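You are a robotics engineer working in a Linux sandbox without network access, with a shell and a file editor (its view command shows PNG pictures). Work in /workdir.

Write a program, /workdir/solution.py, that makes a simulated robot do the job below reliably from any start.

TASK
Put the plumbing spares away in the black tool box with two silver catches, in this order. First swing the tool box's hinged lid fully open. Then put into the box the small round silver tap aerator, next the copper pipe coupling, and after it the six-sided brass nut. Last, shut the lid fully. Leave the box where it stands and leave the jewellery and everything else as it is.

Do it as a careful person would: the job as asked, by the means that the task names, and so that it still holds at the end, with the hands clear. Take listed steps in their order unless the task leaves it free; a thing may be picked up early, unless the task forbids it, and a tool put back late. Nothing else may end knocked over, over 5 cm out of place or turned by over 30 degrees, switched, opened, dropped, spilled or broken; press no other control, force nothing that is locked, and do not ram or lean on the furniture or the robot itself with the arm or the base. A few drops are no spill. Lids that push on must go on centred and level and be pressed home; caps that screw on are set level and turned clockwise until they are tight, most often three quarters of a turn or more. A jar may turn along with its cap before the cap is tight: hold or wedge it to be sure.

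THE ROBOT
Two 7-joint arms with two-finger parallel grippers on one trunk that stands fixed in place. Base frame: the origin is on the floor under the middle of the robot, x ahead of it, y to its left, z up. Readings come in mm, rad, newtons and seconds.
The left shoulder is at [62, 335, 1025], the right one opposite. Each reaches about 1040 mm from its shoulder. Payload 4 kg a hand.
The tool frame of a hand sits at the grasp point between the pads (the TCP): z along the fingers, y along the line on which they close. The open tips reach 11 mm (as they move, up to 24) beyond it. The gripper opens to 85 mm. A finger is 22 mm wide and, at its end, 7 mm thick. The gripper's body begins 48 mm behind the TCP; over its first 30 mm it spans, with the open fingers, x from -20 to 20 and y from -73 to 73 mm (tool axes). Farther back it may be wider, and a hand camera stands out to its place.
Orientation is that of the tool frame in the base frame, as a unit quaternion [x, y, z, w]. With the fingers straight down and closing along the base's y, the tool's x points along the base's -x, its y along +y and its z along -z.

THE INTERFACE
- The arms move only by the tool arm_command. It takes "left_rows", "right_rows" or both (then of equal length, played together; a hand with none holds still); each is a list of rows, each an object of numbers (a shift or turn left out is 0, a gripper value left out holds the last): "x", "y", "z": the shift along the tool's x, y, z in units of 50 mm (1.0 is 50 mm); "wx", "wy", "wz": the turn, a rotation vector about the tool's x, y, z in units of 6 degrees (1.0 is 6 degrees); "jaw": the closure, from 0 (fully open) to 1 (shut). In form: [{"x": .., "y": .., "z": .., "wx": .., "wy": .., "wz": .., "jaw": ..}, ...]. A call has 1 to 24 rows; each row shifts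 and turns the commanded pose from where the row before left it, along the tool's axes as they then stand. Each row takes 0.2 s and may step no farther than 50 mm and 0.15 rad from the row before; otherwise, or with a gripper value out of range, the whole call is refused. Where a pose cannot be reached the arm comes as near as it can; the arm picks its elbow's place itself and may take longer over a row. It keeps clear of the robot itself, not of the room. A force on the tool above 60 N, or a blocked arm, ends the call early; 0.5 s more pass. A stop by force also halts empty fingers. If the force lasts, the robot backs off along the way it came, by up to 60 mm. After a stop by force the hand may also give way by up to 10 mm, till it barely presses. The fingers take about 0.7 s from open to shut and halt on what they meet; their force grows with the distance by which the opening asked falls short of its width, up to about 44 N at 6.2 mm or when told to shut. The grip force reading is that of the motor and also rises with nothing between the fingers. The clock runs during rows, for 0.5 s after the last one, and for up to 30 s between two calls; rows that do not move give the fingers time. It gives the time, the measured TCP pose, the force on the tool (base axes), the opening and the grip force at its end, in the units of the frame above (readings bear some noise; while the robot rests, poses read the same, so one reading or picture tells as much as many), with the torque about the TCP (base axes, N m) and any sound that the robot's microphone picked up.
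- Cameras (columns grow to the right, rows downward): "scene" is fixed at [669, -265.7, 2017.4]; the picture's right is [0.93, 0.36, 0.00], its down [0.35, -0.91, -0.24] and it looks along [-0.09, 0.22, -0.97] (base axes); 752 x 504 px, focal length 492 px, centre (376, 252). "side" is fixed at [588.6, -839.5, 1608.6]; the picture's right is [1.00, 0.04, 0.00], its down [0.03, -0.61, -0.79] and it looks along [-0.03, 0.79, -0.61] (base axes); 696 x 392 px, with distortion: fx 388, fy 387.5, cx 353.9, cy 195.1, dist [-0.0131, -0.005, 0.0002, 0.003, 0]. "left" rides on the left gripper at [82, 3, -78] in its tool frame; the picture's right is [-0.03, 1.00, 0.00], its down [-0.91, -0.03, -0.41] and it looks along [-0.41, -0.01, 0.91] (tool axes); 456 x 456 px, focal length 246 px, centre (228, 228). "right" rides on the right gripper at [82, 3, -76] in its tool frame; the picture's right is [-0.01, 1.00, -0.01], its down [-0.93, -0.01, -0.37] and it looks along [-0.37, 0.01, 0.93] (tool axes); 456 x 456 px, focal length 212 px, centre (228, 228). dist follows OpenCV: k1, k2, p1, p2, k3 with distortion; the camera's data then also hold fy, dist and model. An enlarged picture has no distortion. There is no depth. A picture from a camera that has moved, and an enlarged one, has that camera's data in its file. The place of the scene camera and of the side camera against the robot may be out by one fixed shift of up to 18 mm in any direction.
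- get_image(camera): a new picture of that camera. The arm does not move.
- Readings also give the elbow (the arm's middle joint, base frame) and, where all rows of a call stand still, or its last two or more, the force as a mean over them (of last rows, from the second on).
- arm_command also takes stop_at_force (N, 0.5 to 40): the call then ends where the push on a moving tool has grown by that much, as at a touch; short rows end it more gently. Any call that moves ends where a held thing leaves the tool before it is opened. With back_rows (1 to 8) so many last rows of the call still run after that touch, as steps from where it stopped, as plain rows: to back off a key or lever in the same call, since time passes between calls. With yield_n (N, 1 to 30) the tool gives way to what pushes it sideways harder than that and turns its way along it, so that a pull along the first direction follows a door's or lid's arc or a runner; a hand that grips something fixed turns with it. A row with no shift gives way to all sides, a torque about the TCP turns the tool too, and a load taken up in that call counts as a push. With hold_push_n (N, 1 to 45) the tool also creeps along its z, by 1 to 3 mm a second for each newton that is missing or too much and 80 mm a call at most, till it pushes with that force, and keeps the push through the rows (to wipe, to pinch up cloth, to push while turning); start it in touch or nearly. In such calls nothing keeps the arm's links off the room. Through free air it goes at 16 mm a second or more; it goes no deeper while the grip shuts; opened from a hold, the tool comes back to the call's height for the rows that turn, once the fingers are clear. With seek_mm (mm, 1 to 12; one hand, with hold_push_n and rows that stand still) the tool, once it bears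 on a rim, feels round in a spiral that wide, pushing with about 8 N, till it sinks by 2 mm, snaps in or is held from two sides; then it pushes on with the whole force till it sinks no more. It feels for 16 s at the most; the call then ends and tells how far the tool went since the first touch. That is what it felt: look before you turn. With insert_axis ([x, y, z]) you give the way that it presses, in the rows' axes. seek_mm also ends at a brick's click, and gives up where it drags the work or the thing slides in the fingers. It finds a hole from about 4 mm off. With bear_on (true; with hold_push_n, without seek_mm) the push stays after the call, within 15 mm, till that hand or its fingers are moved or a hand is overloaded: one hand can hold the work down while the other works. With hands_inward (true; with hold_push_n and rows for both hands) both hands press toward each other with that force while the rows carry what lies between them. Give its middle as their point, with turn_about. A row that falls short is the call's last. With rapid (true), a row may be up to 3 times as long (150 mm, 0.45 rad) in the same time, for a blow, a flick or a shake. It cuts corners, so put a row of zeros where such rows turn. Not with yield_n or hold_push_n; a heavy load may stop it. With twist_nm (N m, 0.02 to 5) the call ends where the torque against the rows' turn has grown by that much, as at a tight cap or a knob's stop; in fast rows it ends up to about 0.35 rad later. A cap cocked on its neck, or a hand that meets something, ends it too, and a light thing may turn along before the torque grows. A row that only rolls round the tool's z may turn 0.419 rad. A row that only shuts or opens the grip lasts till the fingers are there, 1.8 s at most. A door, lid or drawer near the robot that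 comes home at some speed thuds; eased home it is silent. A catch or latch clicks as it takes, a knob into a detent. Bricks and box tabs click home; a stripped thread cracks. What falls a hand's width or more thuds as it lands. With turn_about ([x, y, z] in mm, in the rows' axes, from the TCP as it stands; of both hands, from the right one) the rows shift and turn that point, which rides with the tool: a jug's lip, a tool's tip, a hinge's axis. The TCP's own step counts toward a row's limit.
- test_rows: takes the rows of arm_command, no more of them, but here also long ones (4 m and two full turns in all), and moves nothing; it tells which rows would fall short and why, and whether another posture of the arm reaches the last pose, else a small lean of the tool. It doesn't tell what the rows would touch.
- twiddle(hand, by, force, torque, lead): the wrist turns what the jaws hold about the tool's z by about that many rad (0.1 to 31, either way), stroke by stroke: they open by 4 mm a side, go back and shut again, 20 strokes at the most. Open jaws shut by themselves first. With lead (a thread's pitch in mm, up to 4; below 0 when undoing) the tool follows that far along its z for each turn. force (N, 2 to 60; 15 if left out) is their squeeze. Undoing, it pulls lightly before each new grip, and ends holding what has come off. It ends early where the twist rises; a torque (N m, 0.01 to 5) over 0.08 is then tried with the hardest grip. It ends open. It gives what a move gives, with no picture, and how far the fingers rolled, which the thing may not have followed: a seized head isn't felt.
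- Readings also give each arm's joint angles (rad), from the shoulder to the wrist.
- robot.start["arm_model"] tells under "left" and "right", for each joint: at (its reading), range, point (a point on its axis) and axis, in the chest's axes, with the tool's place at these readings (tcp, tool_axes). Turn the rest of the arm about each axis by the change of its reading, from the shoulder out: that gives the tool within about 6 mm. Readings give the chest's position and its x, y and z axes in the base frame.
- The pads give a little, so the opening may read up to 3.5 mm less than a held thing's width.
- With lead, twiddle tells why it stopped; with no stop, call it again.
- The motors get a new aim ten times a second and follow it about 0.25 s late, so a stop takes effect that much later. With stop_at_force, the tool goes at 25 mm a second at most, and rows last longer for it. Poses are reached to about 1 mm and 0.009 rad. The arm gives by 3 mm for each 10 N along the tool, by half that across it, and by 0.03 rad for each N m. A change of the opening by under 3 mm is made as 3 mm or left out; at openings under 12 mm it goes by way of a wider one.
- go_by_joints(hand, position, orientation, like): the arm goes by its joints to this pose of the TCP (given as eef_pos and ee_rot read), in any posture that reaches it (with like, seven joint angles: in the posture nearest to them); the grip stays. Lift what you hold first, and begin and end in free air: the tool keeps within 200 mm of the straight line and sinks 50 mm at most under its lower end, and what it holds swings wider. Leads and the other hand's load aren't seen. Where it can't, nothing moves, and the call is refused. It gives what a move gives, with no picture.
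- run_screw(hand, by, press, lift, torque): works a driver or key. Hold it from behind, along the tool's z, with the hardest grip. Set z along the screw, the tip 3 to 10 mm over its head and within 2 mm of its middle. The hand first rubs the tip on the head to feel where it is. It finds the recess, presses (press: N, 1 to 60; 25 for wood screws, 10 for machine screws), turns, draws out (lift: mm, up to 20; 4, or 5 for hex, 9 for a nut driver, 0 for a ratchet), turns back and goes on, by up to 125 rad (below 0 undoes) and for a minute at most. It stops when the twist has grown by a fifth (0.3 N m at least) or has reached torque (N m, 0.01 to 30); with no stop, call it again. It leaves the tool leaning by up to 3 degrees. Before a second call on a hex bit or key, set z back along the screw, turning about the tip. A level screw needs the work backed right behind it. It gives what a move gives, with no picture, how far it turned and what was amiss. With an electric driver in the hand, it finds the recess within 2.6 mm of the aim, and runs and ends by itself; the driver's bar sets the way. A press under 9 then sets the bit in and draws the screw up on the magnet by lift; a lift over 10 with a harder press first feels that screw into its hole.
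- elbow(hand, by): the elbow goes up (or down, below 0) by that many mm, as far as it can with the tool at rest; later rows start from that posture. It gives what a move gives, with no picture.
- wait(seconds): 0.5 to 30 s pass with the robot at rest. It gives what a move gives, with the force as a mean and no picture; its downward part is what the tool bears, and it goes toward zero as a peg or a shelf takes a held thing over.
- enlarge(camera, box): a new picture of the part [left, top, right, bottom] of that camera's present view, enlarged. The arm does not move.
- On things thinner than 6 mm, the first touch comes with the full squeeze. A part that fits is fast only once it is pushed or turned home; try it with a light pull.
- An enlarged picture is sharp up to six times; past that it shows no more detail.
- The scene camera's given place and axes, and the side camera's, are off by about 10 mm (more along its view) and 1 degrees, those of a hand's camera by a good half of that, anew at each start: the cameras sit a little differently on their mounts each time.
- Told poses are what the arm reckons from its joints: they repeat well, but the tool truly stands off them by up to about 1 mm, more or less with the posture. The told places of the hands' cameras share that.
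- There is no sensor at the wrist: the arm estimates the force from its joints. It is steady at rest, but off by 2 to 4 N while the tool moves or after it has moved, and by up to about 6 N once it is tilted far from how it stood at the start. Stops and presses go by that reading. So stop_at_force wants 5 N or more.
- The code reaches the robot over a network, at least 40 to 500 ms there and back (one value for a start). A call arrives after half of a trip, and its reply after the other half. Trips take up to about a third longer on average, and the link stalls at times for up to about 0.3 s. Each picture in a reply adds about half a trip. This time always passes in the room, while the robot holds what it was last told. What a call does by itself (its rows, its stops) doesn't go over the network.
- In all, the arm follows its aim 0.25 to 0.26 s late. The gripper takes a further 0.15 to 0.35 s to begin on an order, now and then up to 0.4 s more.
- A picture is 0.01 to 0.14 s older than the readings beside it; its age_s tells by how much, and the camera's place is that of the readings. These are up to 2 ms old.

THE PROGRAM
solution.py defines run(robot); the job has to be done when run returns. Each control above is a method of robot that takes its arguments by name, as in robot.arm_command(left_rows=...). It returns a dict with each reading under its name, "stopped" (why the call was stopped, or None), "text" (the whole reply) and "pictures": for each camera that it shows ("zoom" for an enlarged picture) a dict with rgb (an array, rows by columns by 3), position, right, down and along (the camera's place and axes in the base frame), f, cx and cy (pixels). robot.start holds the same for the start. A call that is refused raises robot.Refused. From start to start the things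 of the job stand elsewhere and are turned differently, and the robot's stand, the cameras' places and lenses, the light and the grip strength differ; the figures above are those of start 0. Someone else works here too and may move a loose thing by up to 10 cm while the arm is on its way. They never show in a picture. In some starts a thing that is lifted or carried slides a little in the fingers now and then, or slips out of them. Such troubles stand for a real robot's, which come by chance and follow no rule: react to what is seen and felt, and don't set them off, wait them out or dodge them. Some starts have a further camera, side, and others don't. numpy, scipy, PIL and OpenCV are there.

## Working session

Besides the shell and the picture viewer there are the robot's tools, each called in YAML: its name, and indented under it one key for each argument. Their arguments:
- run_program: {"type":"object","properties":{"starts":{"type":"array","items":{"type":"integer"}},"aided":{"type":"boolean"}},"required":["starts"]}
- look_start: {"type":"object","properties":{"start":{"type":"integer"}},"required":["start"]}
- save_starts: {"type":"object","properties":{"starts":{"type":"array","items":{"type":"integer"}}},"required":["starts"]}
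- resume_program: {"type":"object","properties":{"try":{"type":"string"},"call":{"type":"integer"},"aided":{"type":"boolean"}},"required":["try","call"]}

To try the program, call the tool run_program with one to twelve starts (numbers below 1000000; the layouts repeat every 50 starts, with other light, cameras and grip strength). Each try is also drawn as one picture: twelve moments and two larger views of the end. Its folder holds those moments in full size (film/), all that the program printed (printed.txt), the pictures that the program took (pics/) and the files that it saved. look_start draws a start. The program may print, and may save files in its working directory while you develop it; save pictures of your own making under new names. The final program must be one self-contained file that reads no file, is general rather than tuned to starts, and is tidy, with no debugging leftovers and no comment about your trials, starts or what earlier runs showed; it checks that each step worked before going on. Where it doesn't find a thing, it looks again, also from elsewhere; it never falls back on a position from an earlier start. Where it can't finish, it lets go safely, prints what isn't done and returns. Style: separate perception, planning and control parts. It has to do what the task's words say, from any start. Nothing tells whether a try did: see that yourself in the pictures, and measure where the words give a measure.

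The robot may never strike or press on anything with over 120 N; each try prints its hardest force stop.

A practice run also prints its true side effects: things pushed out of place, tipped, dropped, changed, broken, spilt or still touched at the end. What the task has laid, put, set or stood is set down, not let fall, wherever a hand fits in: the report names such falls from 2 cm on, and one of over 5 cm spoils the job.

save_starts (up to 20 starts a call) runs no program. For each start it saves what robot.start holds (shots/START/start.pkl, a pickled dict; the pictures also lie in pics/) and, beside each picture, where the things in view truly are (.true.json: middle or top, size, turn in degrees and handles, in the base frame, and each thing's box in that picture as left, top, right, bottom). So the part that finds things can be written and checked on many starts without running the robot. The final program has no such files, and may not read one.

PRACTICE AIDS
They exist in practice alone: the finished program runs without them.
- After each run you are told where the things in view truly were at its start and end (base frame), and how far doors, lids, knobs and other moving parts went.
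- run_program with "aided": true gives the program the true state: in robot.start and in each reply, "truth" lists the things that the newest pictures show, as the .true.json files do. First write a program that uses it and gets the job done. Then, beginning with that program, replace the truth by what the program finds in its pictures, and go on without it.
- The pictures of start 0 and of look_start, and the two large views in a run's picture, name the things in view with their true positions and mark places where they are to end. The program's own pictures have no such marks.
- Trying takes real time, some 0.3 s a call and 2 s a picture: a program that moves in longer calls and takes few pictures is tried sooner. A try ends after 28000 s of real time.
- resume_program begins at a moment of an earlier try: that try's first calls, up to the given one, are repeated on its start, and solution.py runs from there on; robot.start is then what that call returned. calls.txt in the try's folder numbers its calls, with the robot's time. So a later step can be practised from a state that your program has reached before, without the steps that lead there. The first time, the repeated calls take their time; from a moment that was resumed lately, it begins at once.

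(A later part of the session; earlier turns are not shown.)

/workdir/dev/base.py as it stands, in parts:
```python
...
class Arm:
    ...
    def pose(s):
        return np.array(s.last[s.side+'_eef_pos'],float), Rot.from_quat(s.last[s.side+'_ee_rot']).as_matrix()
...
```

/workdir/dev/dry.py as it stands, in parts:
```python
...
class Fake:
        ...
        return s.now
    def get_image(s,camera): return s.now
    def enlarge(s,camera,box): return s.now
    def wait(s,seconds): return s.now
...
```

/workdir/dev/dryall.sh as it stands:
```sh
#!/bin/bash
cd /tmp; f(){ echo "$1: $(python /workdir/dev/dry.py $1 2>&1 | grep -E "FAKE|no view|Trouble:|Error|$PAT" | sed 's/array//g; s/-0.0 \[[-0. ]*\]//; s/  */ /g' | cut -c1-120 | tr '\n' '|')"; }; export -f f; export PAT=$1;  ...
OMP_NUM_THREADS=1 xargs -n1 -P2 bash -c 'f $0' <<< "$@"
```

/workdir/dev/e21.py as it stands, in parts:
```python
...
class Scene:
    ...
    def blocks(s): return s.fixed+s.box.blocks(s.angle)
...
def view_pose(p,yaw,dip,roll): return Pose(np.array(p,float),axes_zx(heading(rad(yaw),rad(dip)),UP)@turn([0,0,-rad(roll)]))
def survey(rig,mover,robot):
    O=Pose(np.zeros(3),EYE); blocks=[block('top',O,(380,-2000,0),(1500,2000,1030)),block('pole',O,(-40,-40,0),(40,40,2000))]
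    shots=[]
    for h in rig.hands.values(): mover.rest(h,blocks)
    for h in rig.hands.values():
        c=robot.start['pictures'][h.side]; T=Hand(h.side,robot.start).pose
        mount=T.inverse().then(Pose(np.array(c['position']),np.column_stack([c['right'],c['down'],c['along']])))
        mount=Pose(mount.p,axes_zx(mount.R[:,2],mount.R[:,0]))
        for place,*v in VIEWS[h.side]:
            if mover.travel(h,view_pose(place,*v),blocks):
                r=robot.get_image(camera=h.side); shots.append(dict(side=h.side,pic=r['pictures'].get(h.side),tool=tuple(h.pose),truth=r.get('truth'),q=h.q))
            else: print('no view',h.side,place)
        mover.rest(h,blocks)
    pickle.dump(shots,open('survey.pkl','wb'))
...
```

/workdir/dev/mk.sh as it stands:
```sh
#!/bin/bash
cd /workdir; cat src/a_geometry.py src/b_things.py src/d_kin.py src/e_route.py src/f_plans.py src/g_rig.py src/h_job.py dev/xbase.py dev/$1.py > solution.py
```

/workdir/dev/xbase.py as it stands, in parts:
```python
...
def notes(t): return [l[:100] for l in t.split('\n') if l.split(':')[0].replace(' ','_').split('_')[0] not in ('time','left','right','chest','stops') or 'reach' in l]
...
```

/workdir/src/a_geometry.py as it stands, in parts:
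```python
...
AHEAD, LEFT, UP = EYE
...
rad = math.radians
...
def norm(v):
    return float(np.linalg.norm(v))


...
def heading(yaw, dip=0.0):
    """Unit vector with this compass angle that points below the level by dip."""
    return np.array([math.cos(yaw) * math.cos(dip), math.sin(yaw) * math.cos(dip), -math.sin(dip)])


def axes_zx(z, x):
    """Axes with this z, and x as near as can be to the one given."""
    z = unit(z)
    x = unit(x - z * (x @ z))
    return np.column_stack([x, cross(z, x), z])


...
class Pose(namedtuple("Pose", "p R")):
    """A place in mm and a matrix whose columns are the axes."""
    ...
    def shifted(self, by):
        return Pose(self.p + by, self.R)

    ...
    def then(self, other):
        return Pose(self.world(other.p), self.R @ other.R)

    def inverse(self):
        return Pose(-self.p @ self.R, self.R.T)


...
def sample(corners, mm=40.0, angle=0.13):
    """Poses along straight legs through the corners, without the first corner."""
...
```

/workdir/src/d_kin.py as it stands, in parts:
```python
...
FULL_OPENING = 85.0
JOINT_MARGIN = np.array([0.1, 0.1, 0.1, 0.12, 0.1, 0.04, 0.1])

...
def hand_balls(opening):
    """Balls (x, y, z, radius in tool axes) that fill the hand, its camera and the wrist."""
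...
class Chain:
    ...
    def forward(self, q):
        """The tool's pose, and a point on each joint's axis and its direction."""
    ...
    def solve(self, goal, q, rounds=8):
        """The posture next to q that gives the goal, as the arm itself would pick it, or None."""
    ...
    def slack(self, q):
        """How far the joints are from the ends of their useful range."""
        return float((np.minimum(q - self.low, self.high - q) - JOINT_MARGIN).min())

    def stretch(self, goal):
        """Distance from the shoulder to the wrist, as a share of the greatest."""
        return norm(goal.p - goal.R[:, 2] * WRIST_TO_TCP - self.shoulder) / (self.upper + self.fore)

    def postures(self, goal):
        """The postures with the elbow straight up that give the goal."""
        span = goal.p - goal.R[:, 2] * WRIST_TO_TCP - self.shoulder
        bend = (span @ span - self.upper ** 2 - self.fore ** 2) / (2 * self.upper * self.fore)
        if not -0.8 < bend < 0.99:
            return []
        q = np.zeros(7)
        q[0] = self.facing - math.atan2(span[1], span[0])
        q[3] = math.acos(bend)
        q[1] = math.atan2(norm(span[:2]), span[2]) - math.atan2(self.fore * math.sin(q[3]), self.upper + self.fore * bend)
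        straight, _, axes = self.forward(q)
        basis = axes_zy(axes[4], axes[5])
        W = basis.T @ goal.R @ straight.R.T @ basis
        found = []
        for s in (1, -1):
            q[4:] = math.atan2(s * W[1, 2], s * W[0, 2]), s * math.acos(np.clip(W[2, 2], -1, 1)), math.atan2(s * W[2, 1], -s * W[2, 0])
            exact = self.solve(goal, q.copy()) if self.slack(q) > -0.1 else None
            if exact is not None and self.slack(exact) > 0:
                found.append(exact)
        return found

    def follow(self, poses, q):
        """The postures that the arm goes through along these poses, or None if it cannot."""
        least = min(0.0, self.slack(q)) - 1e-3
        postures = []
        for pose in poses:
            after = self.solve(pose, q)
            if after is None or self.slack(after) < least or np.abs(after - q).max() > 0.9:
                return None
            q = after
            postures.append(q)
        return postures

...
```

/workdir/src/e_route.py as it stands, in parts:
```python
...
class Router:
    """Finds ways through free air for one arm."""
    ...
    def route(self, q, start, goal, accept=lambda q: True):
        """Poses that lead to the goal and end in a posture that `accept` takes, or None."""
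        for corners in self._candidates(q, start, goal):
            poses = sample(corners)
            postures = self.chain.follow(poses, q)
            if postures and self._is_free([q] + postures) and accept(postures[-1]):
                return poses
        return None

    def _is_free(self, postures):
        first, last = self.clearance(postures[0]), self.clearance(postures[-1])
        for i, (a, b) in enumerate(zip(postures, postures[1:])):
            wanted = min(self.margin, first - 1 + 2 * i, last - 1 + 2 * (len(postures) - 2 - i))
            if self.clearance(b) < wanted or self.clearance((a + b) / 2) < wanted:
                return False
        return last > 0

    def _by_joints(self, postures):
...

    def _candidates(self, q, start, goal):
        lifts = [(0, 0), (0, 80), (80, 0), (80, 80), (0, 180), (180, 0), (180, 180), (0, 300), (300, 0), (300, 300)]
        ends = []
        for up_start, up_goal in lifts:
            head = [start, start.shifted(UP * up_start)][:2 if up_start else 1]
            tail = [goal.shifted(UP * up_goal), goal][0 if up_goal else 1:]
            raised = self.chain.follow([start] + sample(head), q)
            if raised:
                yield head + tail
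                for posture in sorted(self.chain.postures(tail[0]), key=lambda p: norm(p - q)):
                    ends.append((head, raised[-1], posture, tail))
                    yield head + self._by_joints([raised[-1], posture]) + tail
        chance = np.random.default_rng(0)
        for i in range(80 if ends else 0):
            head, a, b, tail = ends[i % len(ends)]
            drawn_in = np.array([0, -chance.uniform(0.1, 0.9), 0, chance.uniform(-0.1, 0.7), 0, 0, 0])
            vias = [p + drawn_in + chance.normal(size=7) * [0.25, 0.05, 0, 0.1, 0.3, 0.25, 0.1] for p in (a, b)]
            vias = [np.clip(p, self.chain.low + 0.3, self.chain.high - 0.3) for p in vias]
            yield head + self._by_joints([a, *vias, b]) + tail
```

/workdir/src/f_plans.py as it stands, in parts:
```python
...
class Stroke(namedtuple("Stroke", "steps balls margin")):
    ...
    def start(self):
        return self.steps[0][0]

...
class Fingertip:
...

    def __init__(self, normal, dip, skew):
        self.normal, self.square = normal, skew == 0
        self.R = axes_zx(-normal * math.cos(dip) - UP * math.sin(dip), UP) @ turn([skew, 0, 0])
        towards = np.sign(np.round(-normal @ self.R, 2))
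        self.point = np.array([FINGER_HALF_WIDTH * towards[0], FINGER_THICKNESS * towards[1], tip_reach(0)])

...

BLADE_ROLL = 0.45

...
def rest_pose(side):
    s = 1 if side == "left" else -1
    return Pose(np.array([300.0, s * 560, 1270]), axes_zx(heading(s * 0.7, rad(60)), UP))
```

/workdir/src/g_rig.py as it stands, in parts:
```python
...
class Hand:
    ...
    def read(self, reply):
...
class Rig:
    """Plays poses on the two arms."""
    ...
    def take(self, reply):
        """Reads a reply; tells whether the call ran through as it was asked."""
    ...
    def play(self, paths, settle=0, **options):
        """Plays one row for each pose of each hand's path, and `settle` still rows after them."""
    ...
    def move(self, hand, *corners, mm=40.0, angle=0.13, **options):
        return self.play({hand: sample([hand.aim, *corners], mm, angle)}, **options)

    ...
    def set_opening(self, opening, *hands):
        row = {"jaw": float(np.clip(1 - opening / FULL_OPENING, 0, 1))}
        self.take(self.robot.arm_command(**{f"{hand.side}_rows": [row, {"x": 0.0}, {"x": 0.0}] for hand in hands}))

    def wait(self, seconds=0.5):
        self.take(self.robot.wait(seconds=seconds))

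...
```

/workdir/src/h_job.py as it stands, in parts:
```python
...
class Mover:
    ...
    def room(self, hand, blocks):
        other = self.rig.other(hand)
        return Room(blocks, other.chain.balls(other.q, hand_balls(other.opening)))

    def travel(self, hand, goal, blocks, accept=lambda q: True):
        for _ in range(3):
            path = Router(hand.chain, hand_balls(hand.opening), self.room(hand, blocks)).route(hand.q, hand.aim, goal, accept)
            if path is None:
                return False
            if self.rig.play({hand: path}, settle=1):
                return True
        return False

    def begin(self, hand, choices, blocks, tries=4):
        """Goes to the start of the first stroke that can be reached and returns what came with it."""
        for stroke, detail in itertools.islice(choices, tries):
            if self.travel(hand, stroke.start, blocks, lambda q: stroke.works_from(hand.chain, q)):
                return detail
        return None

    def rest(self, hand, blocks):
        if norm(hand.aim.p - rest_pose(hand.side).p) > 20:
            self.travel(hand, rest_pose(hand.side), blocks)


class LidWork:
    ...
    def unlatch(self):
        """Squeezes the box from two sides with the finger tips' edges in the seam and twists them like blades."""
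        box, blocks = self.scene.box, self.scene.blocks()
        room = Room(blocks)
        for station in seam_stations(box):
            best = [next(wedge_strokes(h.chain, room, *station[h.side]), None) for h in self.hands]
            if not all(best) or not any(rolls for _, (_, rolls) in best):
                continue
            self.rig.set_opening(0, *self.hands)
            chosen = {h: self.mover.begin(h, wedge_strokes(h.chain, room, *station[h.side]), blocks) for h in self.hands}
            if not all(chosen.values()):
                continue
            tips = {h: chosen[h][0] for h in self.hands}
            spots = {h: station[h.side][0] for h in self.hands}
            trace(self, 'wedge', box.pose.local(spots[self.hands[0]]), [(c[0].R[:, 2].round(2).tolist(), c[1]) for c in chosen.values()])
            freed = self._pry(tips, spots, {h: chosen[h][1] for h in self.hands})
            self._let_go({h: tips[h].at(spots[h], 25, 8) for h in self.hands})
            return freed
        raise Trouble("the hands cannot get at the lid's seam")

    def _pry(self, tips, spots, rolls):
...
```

View /workdir/view/s.png

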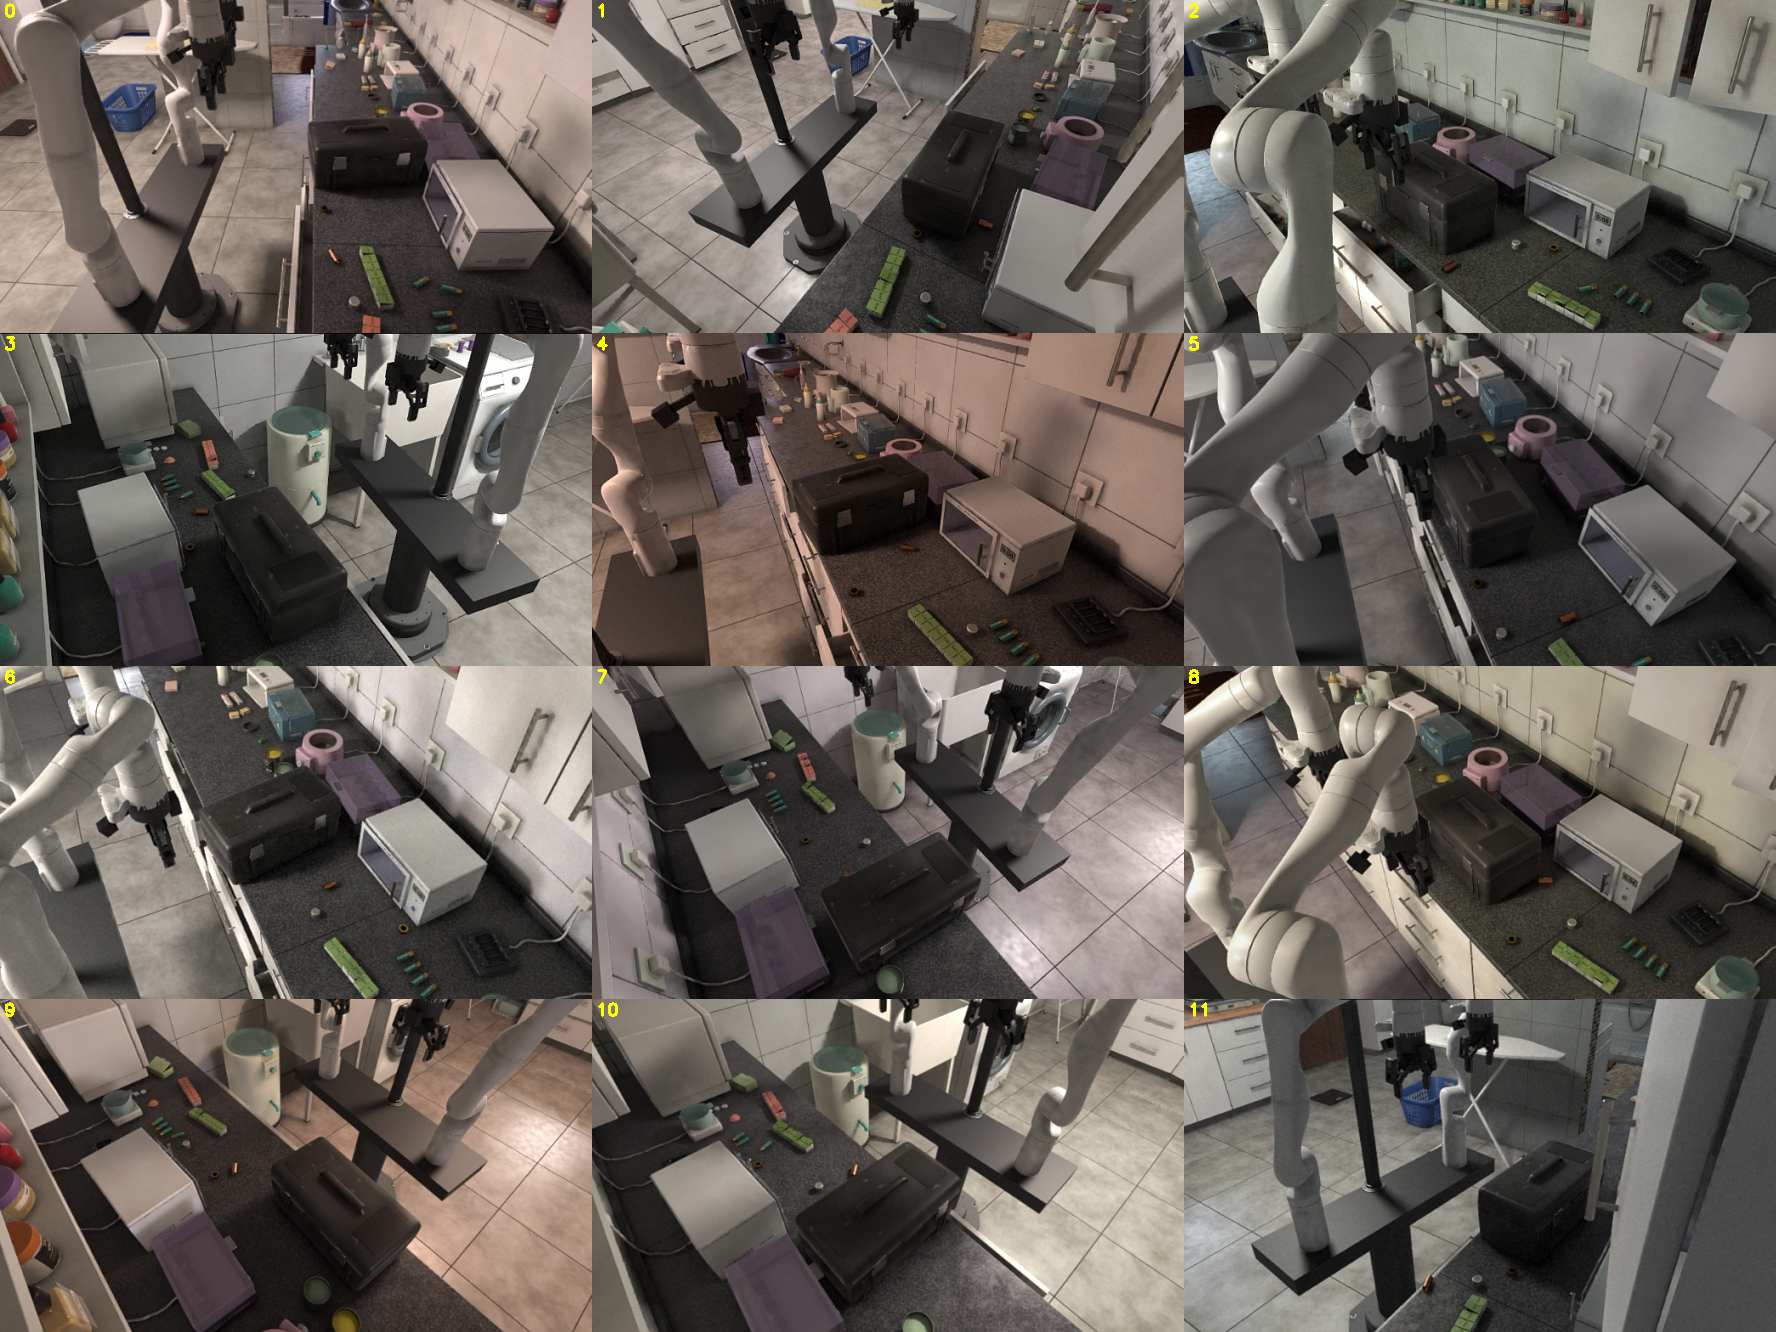

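View /workdir/view/t.png

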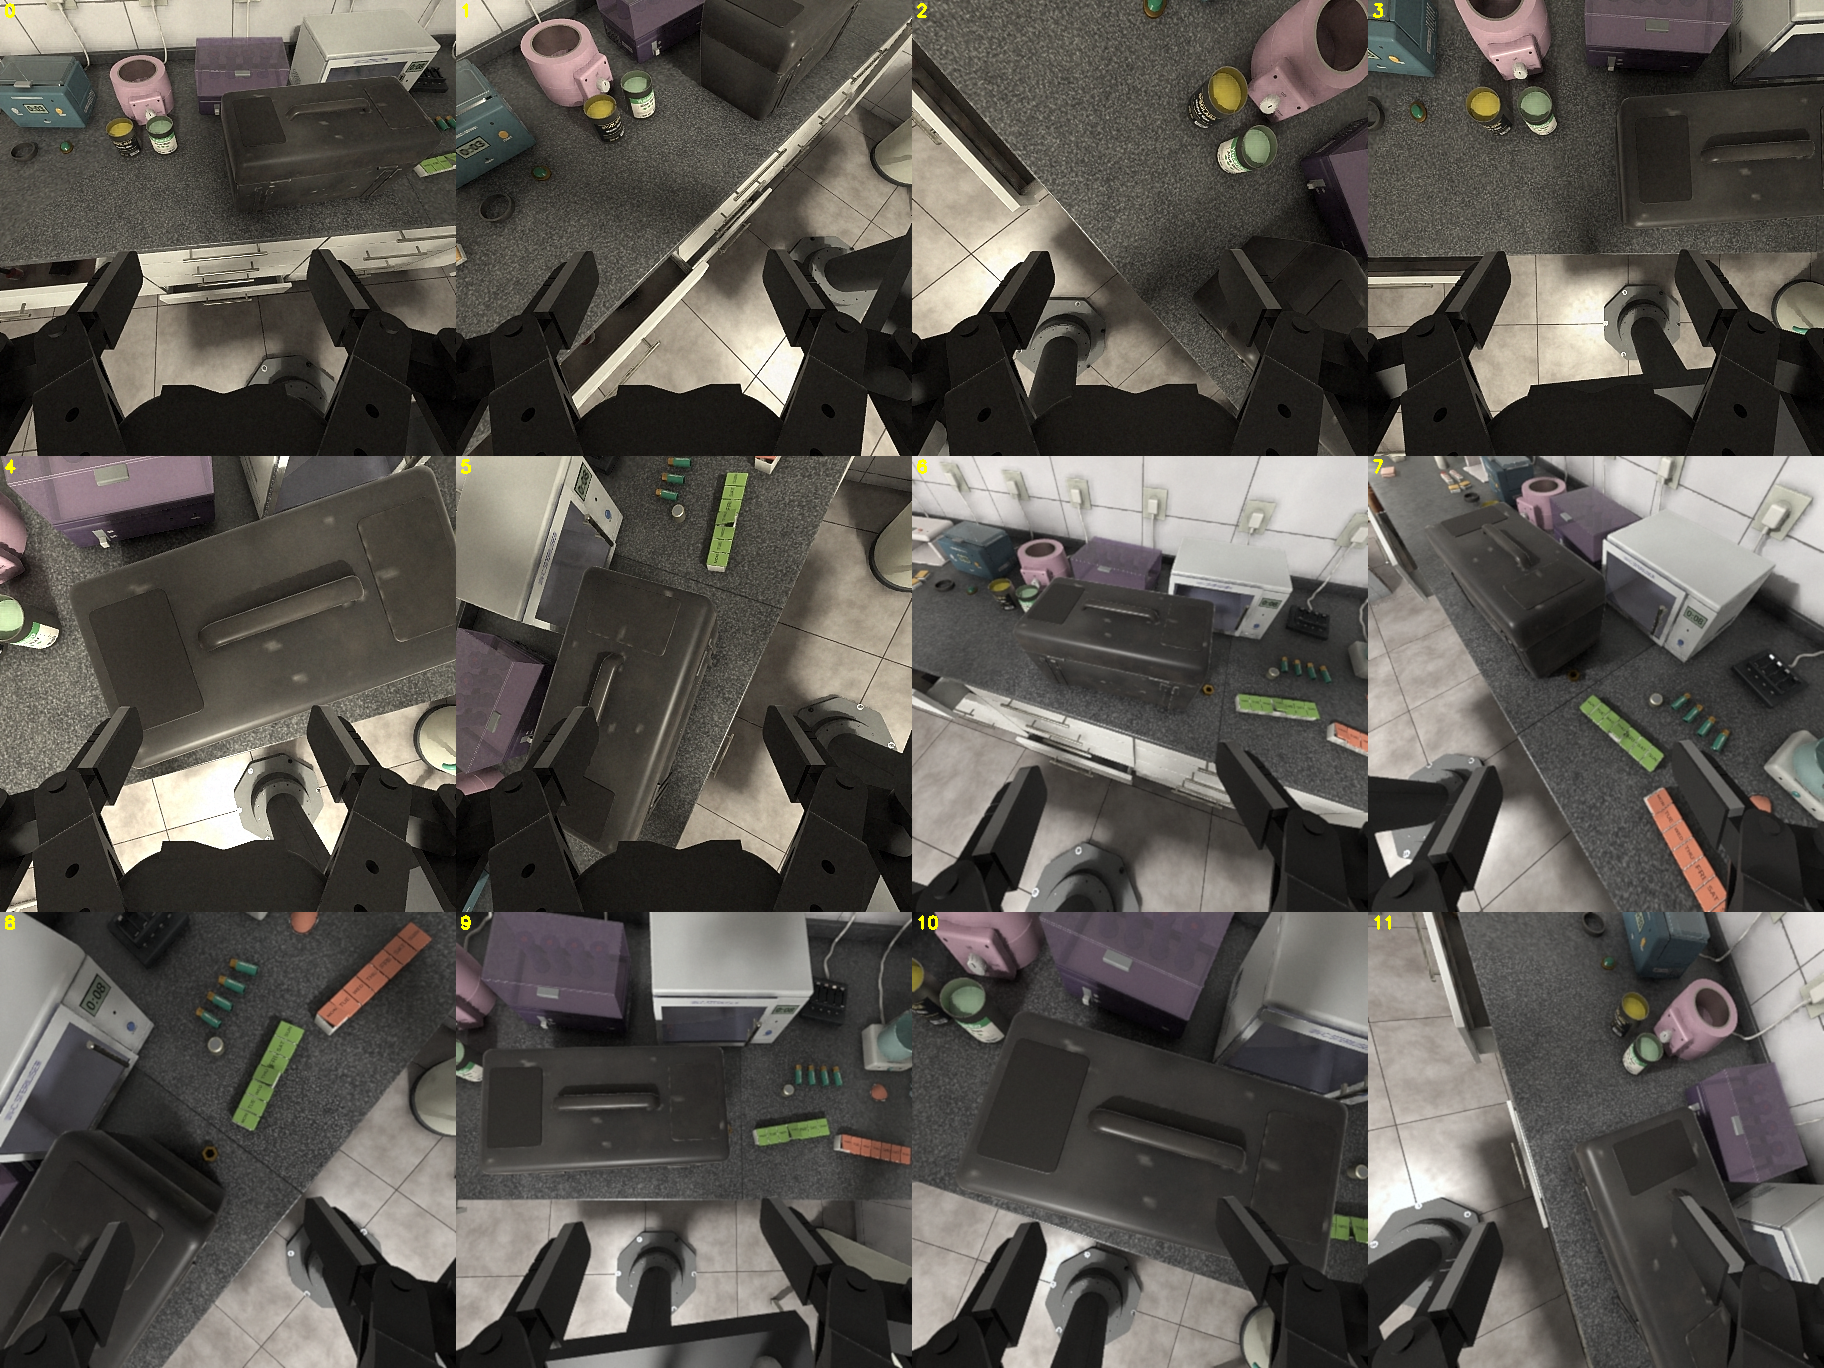

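```bash
cd /workdir && cat > dev/e22.py <<'EOF'
def run(robot):
    rig=Rig(robot)
    paths={}
    for h in rig.hands.values():
        goal=h.q.copy(); goal[[1,3,5]]=0.3,0.75,2.0
        n=max(2,math.ceil(np.abs(goal-h.q).max()/0.05))
        off=h.chain.forward(h.q)[0].inverse().then(h.pose)
        paths[h]=[h.chain.forward(h.q+(goal-h.q)*i/n)[0] for i in range(1,n+1)]
        print(h.q,off.p,paths[h][-1].p)
    rig.play(paths,settle=1)
    for h in rig.hands.values(): print(h.q)
    h=rig.hands['left']
    rig.move(h,Pose(np.array([520.,600,1140]),h.aim.R)); print(h.q,notes(rig.text))
    for by in (300,300,-100,300):
        t=robot.wait(seconds=0.5)['time']
        r=robot.elbow(hand='left',by=by); rig.take(r); print(by,r['time']-t,h.q,r['left_elbow'],h.pose.p,notes(rig.text))
    print(h.chain.postures(h.aim))
    rig.move(h,h.aim.shifted(UP*10)); print(h.pose.p,h.q)
    rig.move(h,Pose(np.array([600.,200,1140]),h.aim.R)); print(h.q,notes(rig.text))
    r=robot.elbow(hand='left',by=200); rig.take(r); print(h.q,r['left_elbow'],h.pose.p,notes(rig.text))
    print(h.chain.postures(h.aim))
EOF
dev/mk.sh e22
```

```text
(no output)
```

run_program:
  starts: [7]
  aided: true

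```text
start 7: the program ran to its end; ended at 26 s after 13 calls; force stops 0; side effects: none; picture: runs/033_start7/film.png
truly, at the start (base frame, mm): tool box lid middle [621.0, 361.0, 984.0], turned to -0.0 degrees (shut 0.0, open 105.0); scaled tap aerator middle [589.0, 66.0, 827.0], turned -79.0 degrees; copper coupling middle [698.0, 160.0, 826.0], turned -26.0 degrees; brass union nut middle [773.0, -58.0, 823.0], turned 12.0 degrees; weekly pill box Monday lid middle [631.0, -373.0, 839.0], turned to -0.0 degrees (shut 0.0, open 110.0); weekly pill box Tuesday lid middle [628.0, -399.0, 839.0], turned to -0.0 degrees (shut 0.0, open 110.0); weekly pill box Wednesday lid middle [625.0, -425.0, 839.0], turned to -0.0 degrees (shut 0.0, open 110.0); weekly pill box Thursday lid middle [623.0, -451.0, 845.0], turned to 18.9 degrees (shut 0.0, open 110.0); weekly pill box Friday lid middle [618.0, -476.0, 839.0], turned to -0.0 degrees (shut 0.0, open 110.0); weekly pill box Saturday lid middle [617.0, -502.0, 846.0], turned to 20.6 degrees (shut 0.0, open 110.0); weekly pill box Sunday lid middle [670.0, -315.0, 846.0], turned to 19.9 degrees (shut 0.0, open 110.0); weekly pill box middle [623.0, -451.0, 827.0], turned -97.0 degrees; weekly pill box Friday lid middle [657.0, -265.0, 839.0], turned to -0.0 degrees (shut 0.0, open 110.0); weekly pill box Saturday lid middle [663.0, -290.0, 839.0], turned to -0.0 degrees (shut 0.0, open 110.0); weekly pill box Wednesday lid middle [647.0, -214.0, 844.0], turned to 15.4 degrees (shut 0.0, open 110.0); weekly pill box Thursday lid middle [651.0, -240.0, 839.0], turned to -0.0 degrees (shut 0.0, open 110.0)
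truly, at the end (base frame, mm): tool box lid middle [621.0, 361.0, 984.0], turned to -0.0 degrees (shut 0.0, open 105.0); scaled tap aerator middle [589.0, 66.0, 827.0], turned -79.0 degrees; copper coupling middle [698.0, 160.0, 826.0], turned -26.0 degrees; brass union nut middle [773.0, -58.0, 823.0], turned 12.0 degrees; tool box middle [621.0, 360.0, 878.0], turned -179.0 degrees; UV steriliser door middle [865.0, -15.0, 904.0], turned to 0.0 degrees (shut 0.0, open 105.0); heated roller set lid middle [956.0, 306.0, 928.0], turned to -0.0 degrees (shut 0.0, open 100.0); heated roller set switch middle [872.0, 378.0, 835.0], slid to -0.0 (shut 0.0, open 12.0)
truly, parts that move: tool box lid turns from 0 (shut) to 105 (open) degrees: -0 at the start, -0 to -0 on the way, -0 at the end; weekly pill box Monday lid turns from 0 (shut) to 110 (open) degrees: -0 at the start, -0 to -0 on the way, -0 at the end; weekly pill box Tuesday lid turns from 0 (shut) to 110 (open) degrees: -0 at the start, -0 to -0 on the way, -0 at the end; weekly pill box Wednesday lid turns from 0 (shut) to 110 (open) degrees: -0 at the start, -0 to -0 on the way, -0 at the end; weekly pill box Thursday lid turns from 0 (shut) to 110 (open) degrees: 18.9 at the start, 18.9 to 18.9 on the way, 18.9 at the end; weekly pill box Friday lid turns from 0 (shut) to 110 (open) degrees: -0 at the start, -0 to -0 on the way, -0 at the end; weekly pill box Saturday lid turns from 0 (shut) to 110 (open) degrees: 20.6 at the start, 20.6 to 20.6 on the way, 20.6 at the end; weekly pill box Sunday lid turns from 0 (shut) to 110 (open) degrees: 19.9 at the start, 19.9 to 19.9 on the way, 19.9 at the end
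[ 1.08 -0.22  0.52  1.31  0.12  2.02  2.62] [ 0.1   0.17 -0.14] [ 407.09   93.27 1292.56]
[ 2.01 -0.7   1.07  1.62  0.63  1.84  2.28] [-0.2   0.28  0.15] [ 317.65  -73.17 1406.24]
[1.07 0.3  0.5  0.75 0.13 2.   2.62]
[2.02 0.25 1.08 0.8  0.63 1.99 2.28]
[-1.2   0.76 -1.62  1.18  0.98  1.66  3.06] []
300 0.9000000000000004 [-1.2   0.75 -1.62  1.18  0.98  1.65  3.06] [149.9, 599.2, 1335.9] [ 520.9  600.4 1140. ] ['left hand out of reach, approached as far as the arm can: row 1']
300 0.8999999999999986 [-1.2   0.75 -1.62  1.18  0.98  1.65  3.06] [149.9, 599.2, 1335.9] [ 520.9  600.4 1140. ] ['left hand out of reach, approached as far as the arm can: row 1']
-100 1.9000000000000021 [-1.07  1.05 -2.13  1.19  1.45  2.05  2.89] [222.1, 654.1, 1238.9] [ 520.9  600.4 1140.1] []
300 1.7999999999999972 [-1.2   0.76 -1.63  1.18  0.98  1.66  3.06] [151.0, 599.9, 1334.9] [ 520.5  600.4 1140.7] ['left hand out of reach, approached as far as the arm can: row 1']
[array([-0.53,  0.32,  0.  ,  1.21, -0.  ,  1.33, -2.6 ])]
[ 520.7  600.9 1150.2] [-1.19  0.77 -1.66  1.15  1.01  1.7   3.06]
[-0.15  0.72 -1.32  0.99  1.02  1.79  2.38] []
[ 0.18  0.48 -0.35  1.    0.4   1.53  2.69] [249.0, 302.0, 1400.0] [ 600.1  200.  1139.4] ['left hand out of reach, approached as far as the arm can: row 1']
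[array([0.36, 0.45, 0.  , 1.01, 0.22, 1.49, 2.8 ]), array([ 0.36,  0.45,  0.  ,  1.01, -2.92, -1.49, -0.34])]
```

```bash
cd /workdir && python - <<'EOF'
import re
def sub(f,a,b,c=1):
    s=open(f).read(); assert a in s,(f,a); open(f,'w').write(s.replace(a,b) if c==0 else s.replace(a,b,c))
sub('src/d_kin.py','''        """How far the joints are from the ends of their useful range."""
        return float((np.minimum(q - self.low, self.high - q) - JOINT_MARGIN).min())''','''        """How far the joints are from the ends of their useful range."""
        return float((np.minimum(q - self.low, self.high - q) - JOINT_MARGIN).min())

    @staticmethod
    def is_upright(q):
        """Whether the upper arm leans out ahead with the elbow on top, from where the arm's choices can be foreseen."""
        return q[1] > LEAST_LEAN and abs(q[2]) < 1.6''')
sub('src/d_kin.py','''JOINT_MARGIN = np''','''LEAST_LEAN = 0.08
JOINT_MARGIN = np''')
sub('src/d_kin.py','''            if exact is not None and self.slack(exact) > 0:''','''            if exact is not None and self.slack(exact) > 0 and self.is_upright(exact):''')
sub('src/d_kin.py','''np.abs(after - q).max() > 0.9:
                return None''','''np.abs(after - q).max() > 0.9:
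                return None
            if q[1] > LEAST_LEAN / 2 > after[1]:
                return None''')
s=open('src/e_route.py').read()
i=s.index('    def _candidates')
s=s[:i]+'''    def _candidates(self, q, start, goal):
        lifts = [(0, 0), (0, 80), (80, 0), (80, 80), (0, 180), (180, 0), (180, 180), (0, 300), (300, 0), (300, 300)]
        ends = []
        for up_start, up_goal in lifts:
            head = [start, start.shifted(UP * up_start)][:2 if up_start else 1]
            tail = [goal.shifted(UP * up_goal), goal][0 if up_goal else 1:]
            raised = self.chain.follow([start] + sample(head), q)
            if raised:
                yield head + tail
                for posture in sorted(self.chain.postures(tail[0]), key=lambda p: norm(p - q)):
                    ends.append((head, raised[-1], posture, tail))
                    yield head + self._by_joints([raised[-1], posture]) + tail
        chance = np.random.default_rng(0)
        for i in range(80 if ends else 0):
            head, a, b, tail = ends[i % len(ends)]
            vias = [p + chance.normal(size=7) * [0.2, 0, 0, 0, 0.3, 0.25, 0.1] * min(i / 20, 1.5) for p in (a, b)]
            for via in vias:
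                via[1], via[3] = chance.uniform(0.15, 0.4), chance.uniform(0.7, 1.4)
            vias = [np.clip(p, self.chain.low + 0.2, self.chain.high - 0.2) for p in vias]
            yield head + self._by_joints([a, *(vias, vias[:1], vias[1:])[chance.integers(3)], b]) + tail


'''
s=s.replace('if postures and self._is_free([q] + postures) and accept(postures[-1]):','if postures and self.chain.is_upright(postures[-1]) and self._is_free([q] + postures) and accept(postures[-1]):')
open('src/e_route.py','w').write(s)
sub('src/f_plans.py','''Pose(np.array([300.0, s * 560, 1270]), axes_zx(heading(s * 0.7, rad(60)), UP))''','''Pose(np.array([480.0, s * 720, 1190]), axes_zx(heading(s * 0.75, rad(70)), UP))''')
sub('src/g_rig.py','''    def wait(self''','''    def raise_elbow(self, hand):
        self.take(self.robot.elbow(hand=hand.side, by=300))

    def wait(self''')
sub('src/h_job.py','''        for _ in range(3):
            path = Router''','''        for _ in range(3):
            if abs(hand.q[2]) > 0.7 and hand.q[1] > LEAST_LEAN:
                self.rig.raise_elbow(hand)
            hand.aim = hand.pose
            path = Router''')
EOF
cat > dev/e23.py <<'EOF'
exec_src=None
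EOF
python - <<'EOF'
s=open('/workdir/dev/e21.py').read()
i=s.index("VIEWS="); j=s.index("def run(")
open('/workdir/dev/xscene.py','w').write(s[:i])
r=s[j:].replace("    survey(rig,mover,robot)\n","    for h in rig.hands.values(): mover.rest(h,sc.blocks()); print('rest',h.q)\n")
open('/workdir/dev/e23.py','w').write(s[:i]+r)
EOF
dev/mk.sh e23; cd /tmp; time /workdir/dev/dryall.sh 'rest' $(seq 0 29) | cut -c1-220
```

```text
0: rest [-0.31 0.45 0.85 0.99 -0.43 1.49 0.25]|rest [-0.27 0.46 0.92 0.99 -0.47 1.51 0.28]|AttributeError: 'Fake' object has no attribute 'elbow'|
1: rest [-1.18 0.51 -0.89 0.94 0.5 1.51 -0.28]|rest [-0.12 0.64 1.5 1. -0.88 1.68 0.48]|AttributeError: 'Fake' object has no attribute 'elbow'|
3: rest [-0.32 0.44 0.82 0.99 -0.41 1.49 0.24]|rest [-0.28 0.46 0.9 0.99 -0.46 1.5 0.27]|AttributeError: 'Fake' object has no attribute 'elbow'|
2: rest [-0.35 0.43 0.75 0.99 -0.37 1.48 0.22]|rest [-0.37 0.43 0.72 0.99 -0.36 1.47 0.21]|AttributeError: 'Fake' object has no attribute 'elbow'|
4: rest [-0.32 0.44 0.82 0.99 -0.41 1.49 0.24]|rest [-0.29 0.45 0.88 0.99 -0.45 1.5 0.26]|AttributeError: 'Fake' object has no attribute 'elbow'|
5: rest [-0.34 0.43 0.78 0.99 -0.39 1.48 0.23]|rest [-0.28 0.46 0.9 0.99 -0.46 1.5 0.27]|AttributeError: 'Fake' object has no attribute 'elbow'|
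6: rest [-0.31 0.45 0.85 0.99 -0.43 1.49 0.25]|rest [-0.29 0.45 0.88 0.99 -0.45 1.5 0.26]|AttributeError: 'Fake' object has no attribute 'elbow'|
7: rest [-0.18 0.53 1.18 0.99 -0.64 1.56 0.37]|rest [-0.12 0.65 1.52 1. -0.89 1.68 0.49]|AttributeError: 'Fake' object has no attribute 'elbow'|
8: rest [-0.3 0.45 0.87 0.99 -0.45 1.5 0.26]|rest [-0.28 0.46 0.9 0.99 -0.46 1.5 0.27]|AttributeError: 'Fake' object has no attribute 'elbow'|
9: rest [-0.13 0.61 1.43 1. -0.82 1.65 0.46]|rest [-0.28 0.46 0.9 0.99 -0.46 1.5 0.27]|AttributeError: 'Fake' object has no attribute 'elbow'|
10: rest [-0.32 0.44 0.81 0.99 -0.41 1.49 0.24]|rest [-0.29 0.45 0.89 0.99 -0.46 1.5 0.27]|AttributeError: 'Fake' object has no attribute 'elbow'|
11: rest [-0.41 0.41 0.63 0.99 -0.31 1.46 0.19]|rest [-0.31 0.44 0.83 0.99 -0.42 1.49 0.25]|AttributeError: 'Fake' object has no attribute 'elbow'|
12: rest [-0.32 0.44 0.83 0.99 -0.42 1.49 0.25]|rest [-0.32 0.44 0.83 0.99 -0.42 1.49 0.25]|AttributeError: 'Fake' object has no attribute 'elbow'|
13: rest [-0.32 0.44 0.81 0.99 -0.41 1.49 0.24]|rest [-0.28 0.46 0.9 0.99 -0.46 1.5 0.27]|AttributeError: 'Fake' object has no attribute 'elbow'|
14: rest [-0.35 0.43 0.76 0.99 -0.38 1.48 0.22]|rest [-0.34 0.44 0.78 0.99 -0.39 1.48 0.23]|AttributeError: 'Fake' object has no attribute 'elbow'|
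15: rest [-0.34 0.44 0.78 0.99 -0.39 1.48 0.23]|rest [-0.29 0.45 0.88 0.99 -0.45 1.5 0.26]|AttributeError: 'Fake' object has no attribute 'elbow'|
16: rest [-0.31 0.44 0.83 0.99 -0.42 1.49 0.25]|rest [-0.3 0.45 0.86 0.99 -0.44 1.49 0.26]|AttributeError: 'Fake' object has no attribute 'elbow'|
17: rest [-0.31 0.45 0.84 0.99 -0.43 1.49 0.25]|rest [-0.28 0.46 0.9 0.99 -0.46 1.5 0.27]|AttributeError: 'Fake' object has no attribute 'elbow'|
18: rest [-0.34 0.43 0.77 0.99 -0.39 1.48 0.23]|rest [-0.29 0.45 0.89 0.99 -0.45 1.5 0.27]|AttributeError: 'Fake' object has no attribute 'elbow'|
19: rest [-0.24 0.48 1.01 0.99 -0.53 1.52 0.31]|rest [-0.28 0.46 0.9 0.99 -0.46 1.5 0.27]|AttributeError: 'Fake' object has no attribute 'elbow'|
20: rest [-0.27 0.46 0.93 0.99 -0.48 1.51 0.28]|rest [-0.3 0.45 0.86 0.99 -0.44 1.49 0.26]|AttributeError: 'Fake' object has no attribute 'elbow'|
21: rest [-0.35 0.43 0.75 0.99 -0.38 1.48 0.22]|rest [-0.28 0.46 0.91 0.99 -0.46 1.5 0.27]|AttributeError: 'Fake' object has no attribute 'elbow'|
22: rest [-0.13 0.62 1.45 1. -0.84 1.66 0.47]|rest [-0.29 0.45 0.89 0.99 -0.45 1.5 0.27]|AttributeError: 'Fake' object has no attribute 'elbow'|
23: rest [-0.3 0.45 0.87 0.99 -0.45 1.5 0.26]|rest [-0.3 0.45 0.85 0.99 -0.43 1.49 0.25]|AttributeError: 'Fake' object has no attribute 'elbow'|
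24: rest [-0.15 0.57 1.31 1. -0.73 1.6 0.41]|rest [-0.12 0.65 1.52 1. -0.89 1.68 0.49]|AttributeError: 'Fake' object has no attribute 'elbow'|
25: rest [-0.27 0.46 0.92 0.99 -0.47 1.5 0.28]|rest [-0.29 0.46 0.89 0.99 -0.46 1.5 0.27]|AttributeError: 'Fake' object has no attribute 'elbow'|
26: rest [-0.26 0.47 0.96 0.99 -0.5 1.51 0.29]|rest [-0.33 0.44 0.8 0.99 -0.4 1.48 0.24]|AttributeError: 'Fake' object has no attribute 'elbow'|
27: rest [-0.32 0.44 0.82 0.99 -0.42 1.49 0.24]|rest [-0.28 0.46 0.91 0.99 -0.47 1.5 0.27]|AttributeError: 'Fake' object has no attribute 'elbow'|
28: rest [-0.18 0.53 1.2 1. -0.65 1.57 0.37]| for h in rig.hands.values(): mover.rest(h,sc.blocks()); print('rest',h.q)| File "/workdir/solution.py", line 615, in rest| self.travel(hand, rest_pose(hand.side), blocks)|Att
29: rest [-0.31 0.45 0.84 0.99 -0.43 1.49 0.25]|rest [-0.31 0.44 0.84 0.99 -0.42 1.49 0.25]|AttributeError: 'Fake' object has no attribute 'elbow'|
real	0m6.807s
user	0m12.170s
sys	0m1.021s
```

```bash
cd /workdir && cat > dev/ed.py <<'EOF'
def sub(f,a,b,c=1):
    f='/workdir/'+f; s=open(f).read(); assert a in s,(f,a); open(f,'w').write(s.replace(a,b) if c==0 else s.replace(a,b,c))
def between(f,a,b,new):
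    """replace from the start of a up to (not including) b; b None = end"""
    f='/workdir/'+f; s=open(f).read(); i=s.index(a); j=s.index(b,i+1) if b else len(s); open(f,'w').write(s[:i]+new+s[j:])
EOF
cd dev; python - <<'EOF'
from ed import *
sub('dev/dry.py','''    def get_image''','''    def elbow(s,hand,by):
        h=s.h[hand]; h.q=h.chain.raised(h.q); s.now=dict(s.now); s.now[hand+'_joint angles']=list(h.q); s.now['text']=''; return s.now
    def get_image''')
sub('src/d_kin.py','''    def follow(self''','''    def raised(self, q):
        """The posture after the elbow is brought up with the tool at rest."""
        pose = self.forward(q)[0]
        for _ in range(40):
            after = self.solve(pose, q - np.sign(q[2]) * np.array([0.1, 0, 0.1, 0, 0, 0, 0]))
            if abs(q[2]) < 0.35 or after is None or self.slack(after) < min(0.0, self.slack(q)):
                break
            q = after
        return q

    def follow(self''')
between('src/h_job.py','    def travel(','    def begin(','''    def travel(self, hand, goal, blocks, accept=lambda q: True):
        """Goes to the goal; tells whether the arm got there in a posture that `accept` takes."""
        for _ in range(3):
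            if abs(hand.q[2]) > 0.7 and hand.q[1] > LEAST_LEAN:
                self.rig.raise_elbow(hand)
            hand.aim = hand.pose
            router = Router(hand.chain, hand_balls(hand.opening), self.room(hand, blocks))
            path = router.route(hand.q, hand.aim, goal, lambda q: accept(q) or accept(hand.chain.raised(q)))
            if path is None:
                return False
            if self.rig.play({hand: path}, settle=1):
                if not accept(hand.q):
                    self.rig.raise_elbow(hand)
                return accept(hand.q)
        return False

''')
sub('src/f_plans.py','''    def __init__(self, normal, dip, skew):
        self.normal, self.square = normal, skew == 0''','''    def __init__(self, normal, dip, skew):
        self.normal, self.square = normal, skew == 0''')
sub('src/h_job.py','''            freed = self._pry(''','''            for h in self.hands:
                if chosen[h][1]: self.rig.set_opening(BLADE_OPENING, h)
            freed = self._pry(''')
sub('src/f_plans.py','BLADE_ROLL = 0.45','BLADE_ROLL = 0.35\nBLADE_OPENING = 16.0')
sub('dev/e23.py',"; print('rest',h.q)","")
EOF
./mk.sh e23; cd /tmp; time /workdir/dev/dryall.sh 'wedge|gripped' $(seq 0 29) | cut -c1-220
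```

```text
1: wedge [125. 199. -1.] [([0.15, -0.74, -0.66], ()), ([0.02, 0.74, -0.67], (1,))] |
0: wedge [ 2. -160. -1.] [([0.11, -0.73, -0.67], ()), ([-0.11, 0.73, -0.67], (1, -1))] |gripped left 0.0 [ 0. 0.77 -0.64] |gripped left 0.0 [ 0. 0.77 -0.64] |
2: wedge [ 174. -199. -1.] [([0.13, -0.74, -0.66], ()), ([0.05, 0.74, -0.67], (1, -1))] |
3: wedge [125. 199. -1.] [([0.08, -0.68, -0.73], (-1,)), ([-0.09, 0.8, -0.59], (1,))] |
5: wedge [ 174. -199. -1.] [([0.0, -0.74, -0.67], (1, -1)), ([-0.0, 0.74, -0.67], (1, -1))] |
4: wedge [ 2. -65. -1.] [([0.05, -0.74, -0.67], ()), ([-0.05, 0.74, -0.67], (1, -1))] |gripped left 0.0 [ 0. 0.77 -0.64] |gripped left 0.0 [ 0. 0.77 -0.64] |
6: wedge [ 2. -65. -1.] [([0.06, -0.74, -0.67], ()), ([-0.06, 0.74, -0.67], (1, -1))] |gripped left 0.0 [ 0. 0.77 -0.64] |gripped left 0.0 [ 0. 0.77 -0.64] |
7: wedge [211. 65. -1.] [([0.01, -0.74, -0.67], (-1,)), ([-0.01, 0.74, -0.67], ())] |gripped left 0.0 [ 0. -0.56 -0.83] |gripped left 0.0 [ 0. -0.67 -0.74] |
8: wedge [ 174. -199. -1.] [([0.09, -0.75, -0.66], ()), ([0.09, 0.74, -0.67], (1, -1))] |
9: wedge [174. 199. -1.] [([0.36, -0.69, -0.63], ()), ([-0.02, 0.74, -0.67], (1,))] |
11: wedge [174. 199. -1.] [([0.02, -0.74, -0.67], (-1,)), ([-0.02, 0.74, -0.67], (1, -1))] |
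10: wedge [211. 65. -1.] [([-0.0, -0.74, -0.67], (1, -1)), ([0.0, 0.74, -0.67], ())] |gripped left 0.0 [ 0. -0.77 -0.64] |gripped right 0.0 [ 0. -0.77 -0.64] |
12: wedge [ 174. -199. -1.] [([-0.14, -0.73, -0.67], (-1,)), ([0.14, 0.73, -0.67], (1, -1))] |
13: wedge [ 174. -199. -1.] [([-0.06, -0.61, -0.79], (-1,)), ([0.07, 0.74, -0.67], (1, -1))] |
14: wedge [174. 199. -1.] [([0.05, -0.74, -0.67], (-1,)), ([-0.05, 0.74, -0.67], (1,))] |
15: wedge [174. 199. -1.] [([0.39, -0.63, -0.67], (1, -1)), ([0.4, 0.81, -0.43], ())] |
17: wedge [ 174. -199. -1.] [([-0.04, -0.74, -0.67], (-1,)), ([0.04, 0.74, -0.67], (1, -1))] |
18: wedge [ 174. -199. -1.] [([-0.14, -0.73, -0.67], (1, -1)), ([0.14, 0.73, -0.67], (1, -1))] |
16: wedge [ 174. -199. -1.] [([0.17, -0.72, -0.67], (1, -1)), ([0.0, 0.75, -0.66], ())] |
19: wedge [174. 199. -1.] [([0.19, -0.72, -0.67], (-1,)), ([-0.02, 0.75, -0.66], ())] |
21: wedge [ 174. -199. -1.] [([-0.02, -0.74, -0.67], (1, -1)), ([0.02, 0.74, -0.67], (1, -1))] |
20: wedge [211. 65. -1.] [([-0.05, -0.74, -0.67], (-1,)), ([0.05, 0.74, -0.67], ())] |gripped left 0.0 [ 0. -0.77 -0.64] |gripped right 0.0 [ 0. -0.77 -0.64] |
22: wedge [174. 199. -1.] [([0.2, -0.67, -0.72], ()), ([-0.02, 0.74, -0.67], (1,))] |
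23: wedge [ 174. -199. -1.] [([0.01, -0.78, -0.63], ()), ([0.32, 0.67, -0.67], (-1,))] |
24: wedge [174. 199. -1.] [([0.17, -0.61, -0.78], ()), ([0.0, 0.74, -0.67], (1, -1))] |
26: wedge [174. 199. -1.] [([0.21, -0.71, -0.67], (1, -1)), ([-0.04, 0.75, -0.66], ())] |
27: wedge [ 2. -65. -1.] [([0.16, -0.73, -0.67], ()), ([-0.16, 0.73, -0.67], (1,))] |gripped left 0.0 [ 0. 0.67 -0.74] |gripped left 0.0 [ 0. 0.77 -0.64] |
25: wedge [ 174. -199. -1.] [([0.11, -0.73, -0.67], (1, -1)), ([-0.11, 0.73, -0.67], (1, -1))] |
28: wedge [174. 199. -1.] [([0.2, -0.71, -0.67], (-1,)), ([0.14, 0.77, -0.63], ())] |
29: wedge [ 174. -199. -1.] [([-0.05, -0.74, -0.67], (-1,)), ([0.05, 0.74, -0.67], (1, -1))] |
real	0m18.018s
user	0m34.253s
sys	0m1.071s
```

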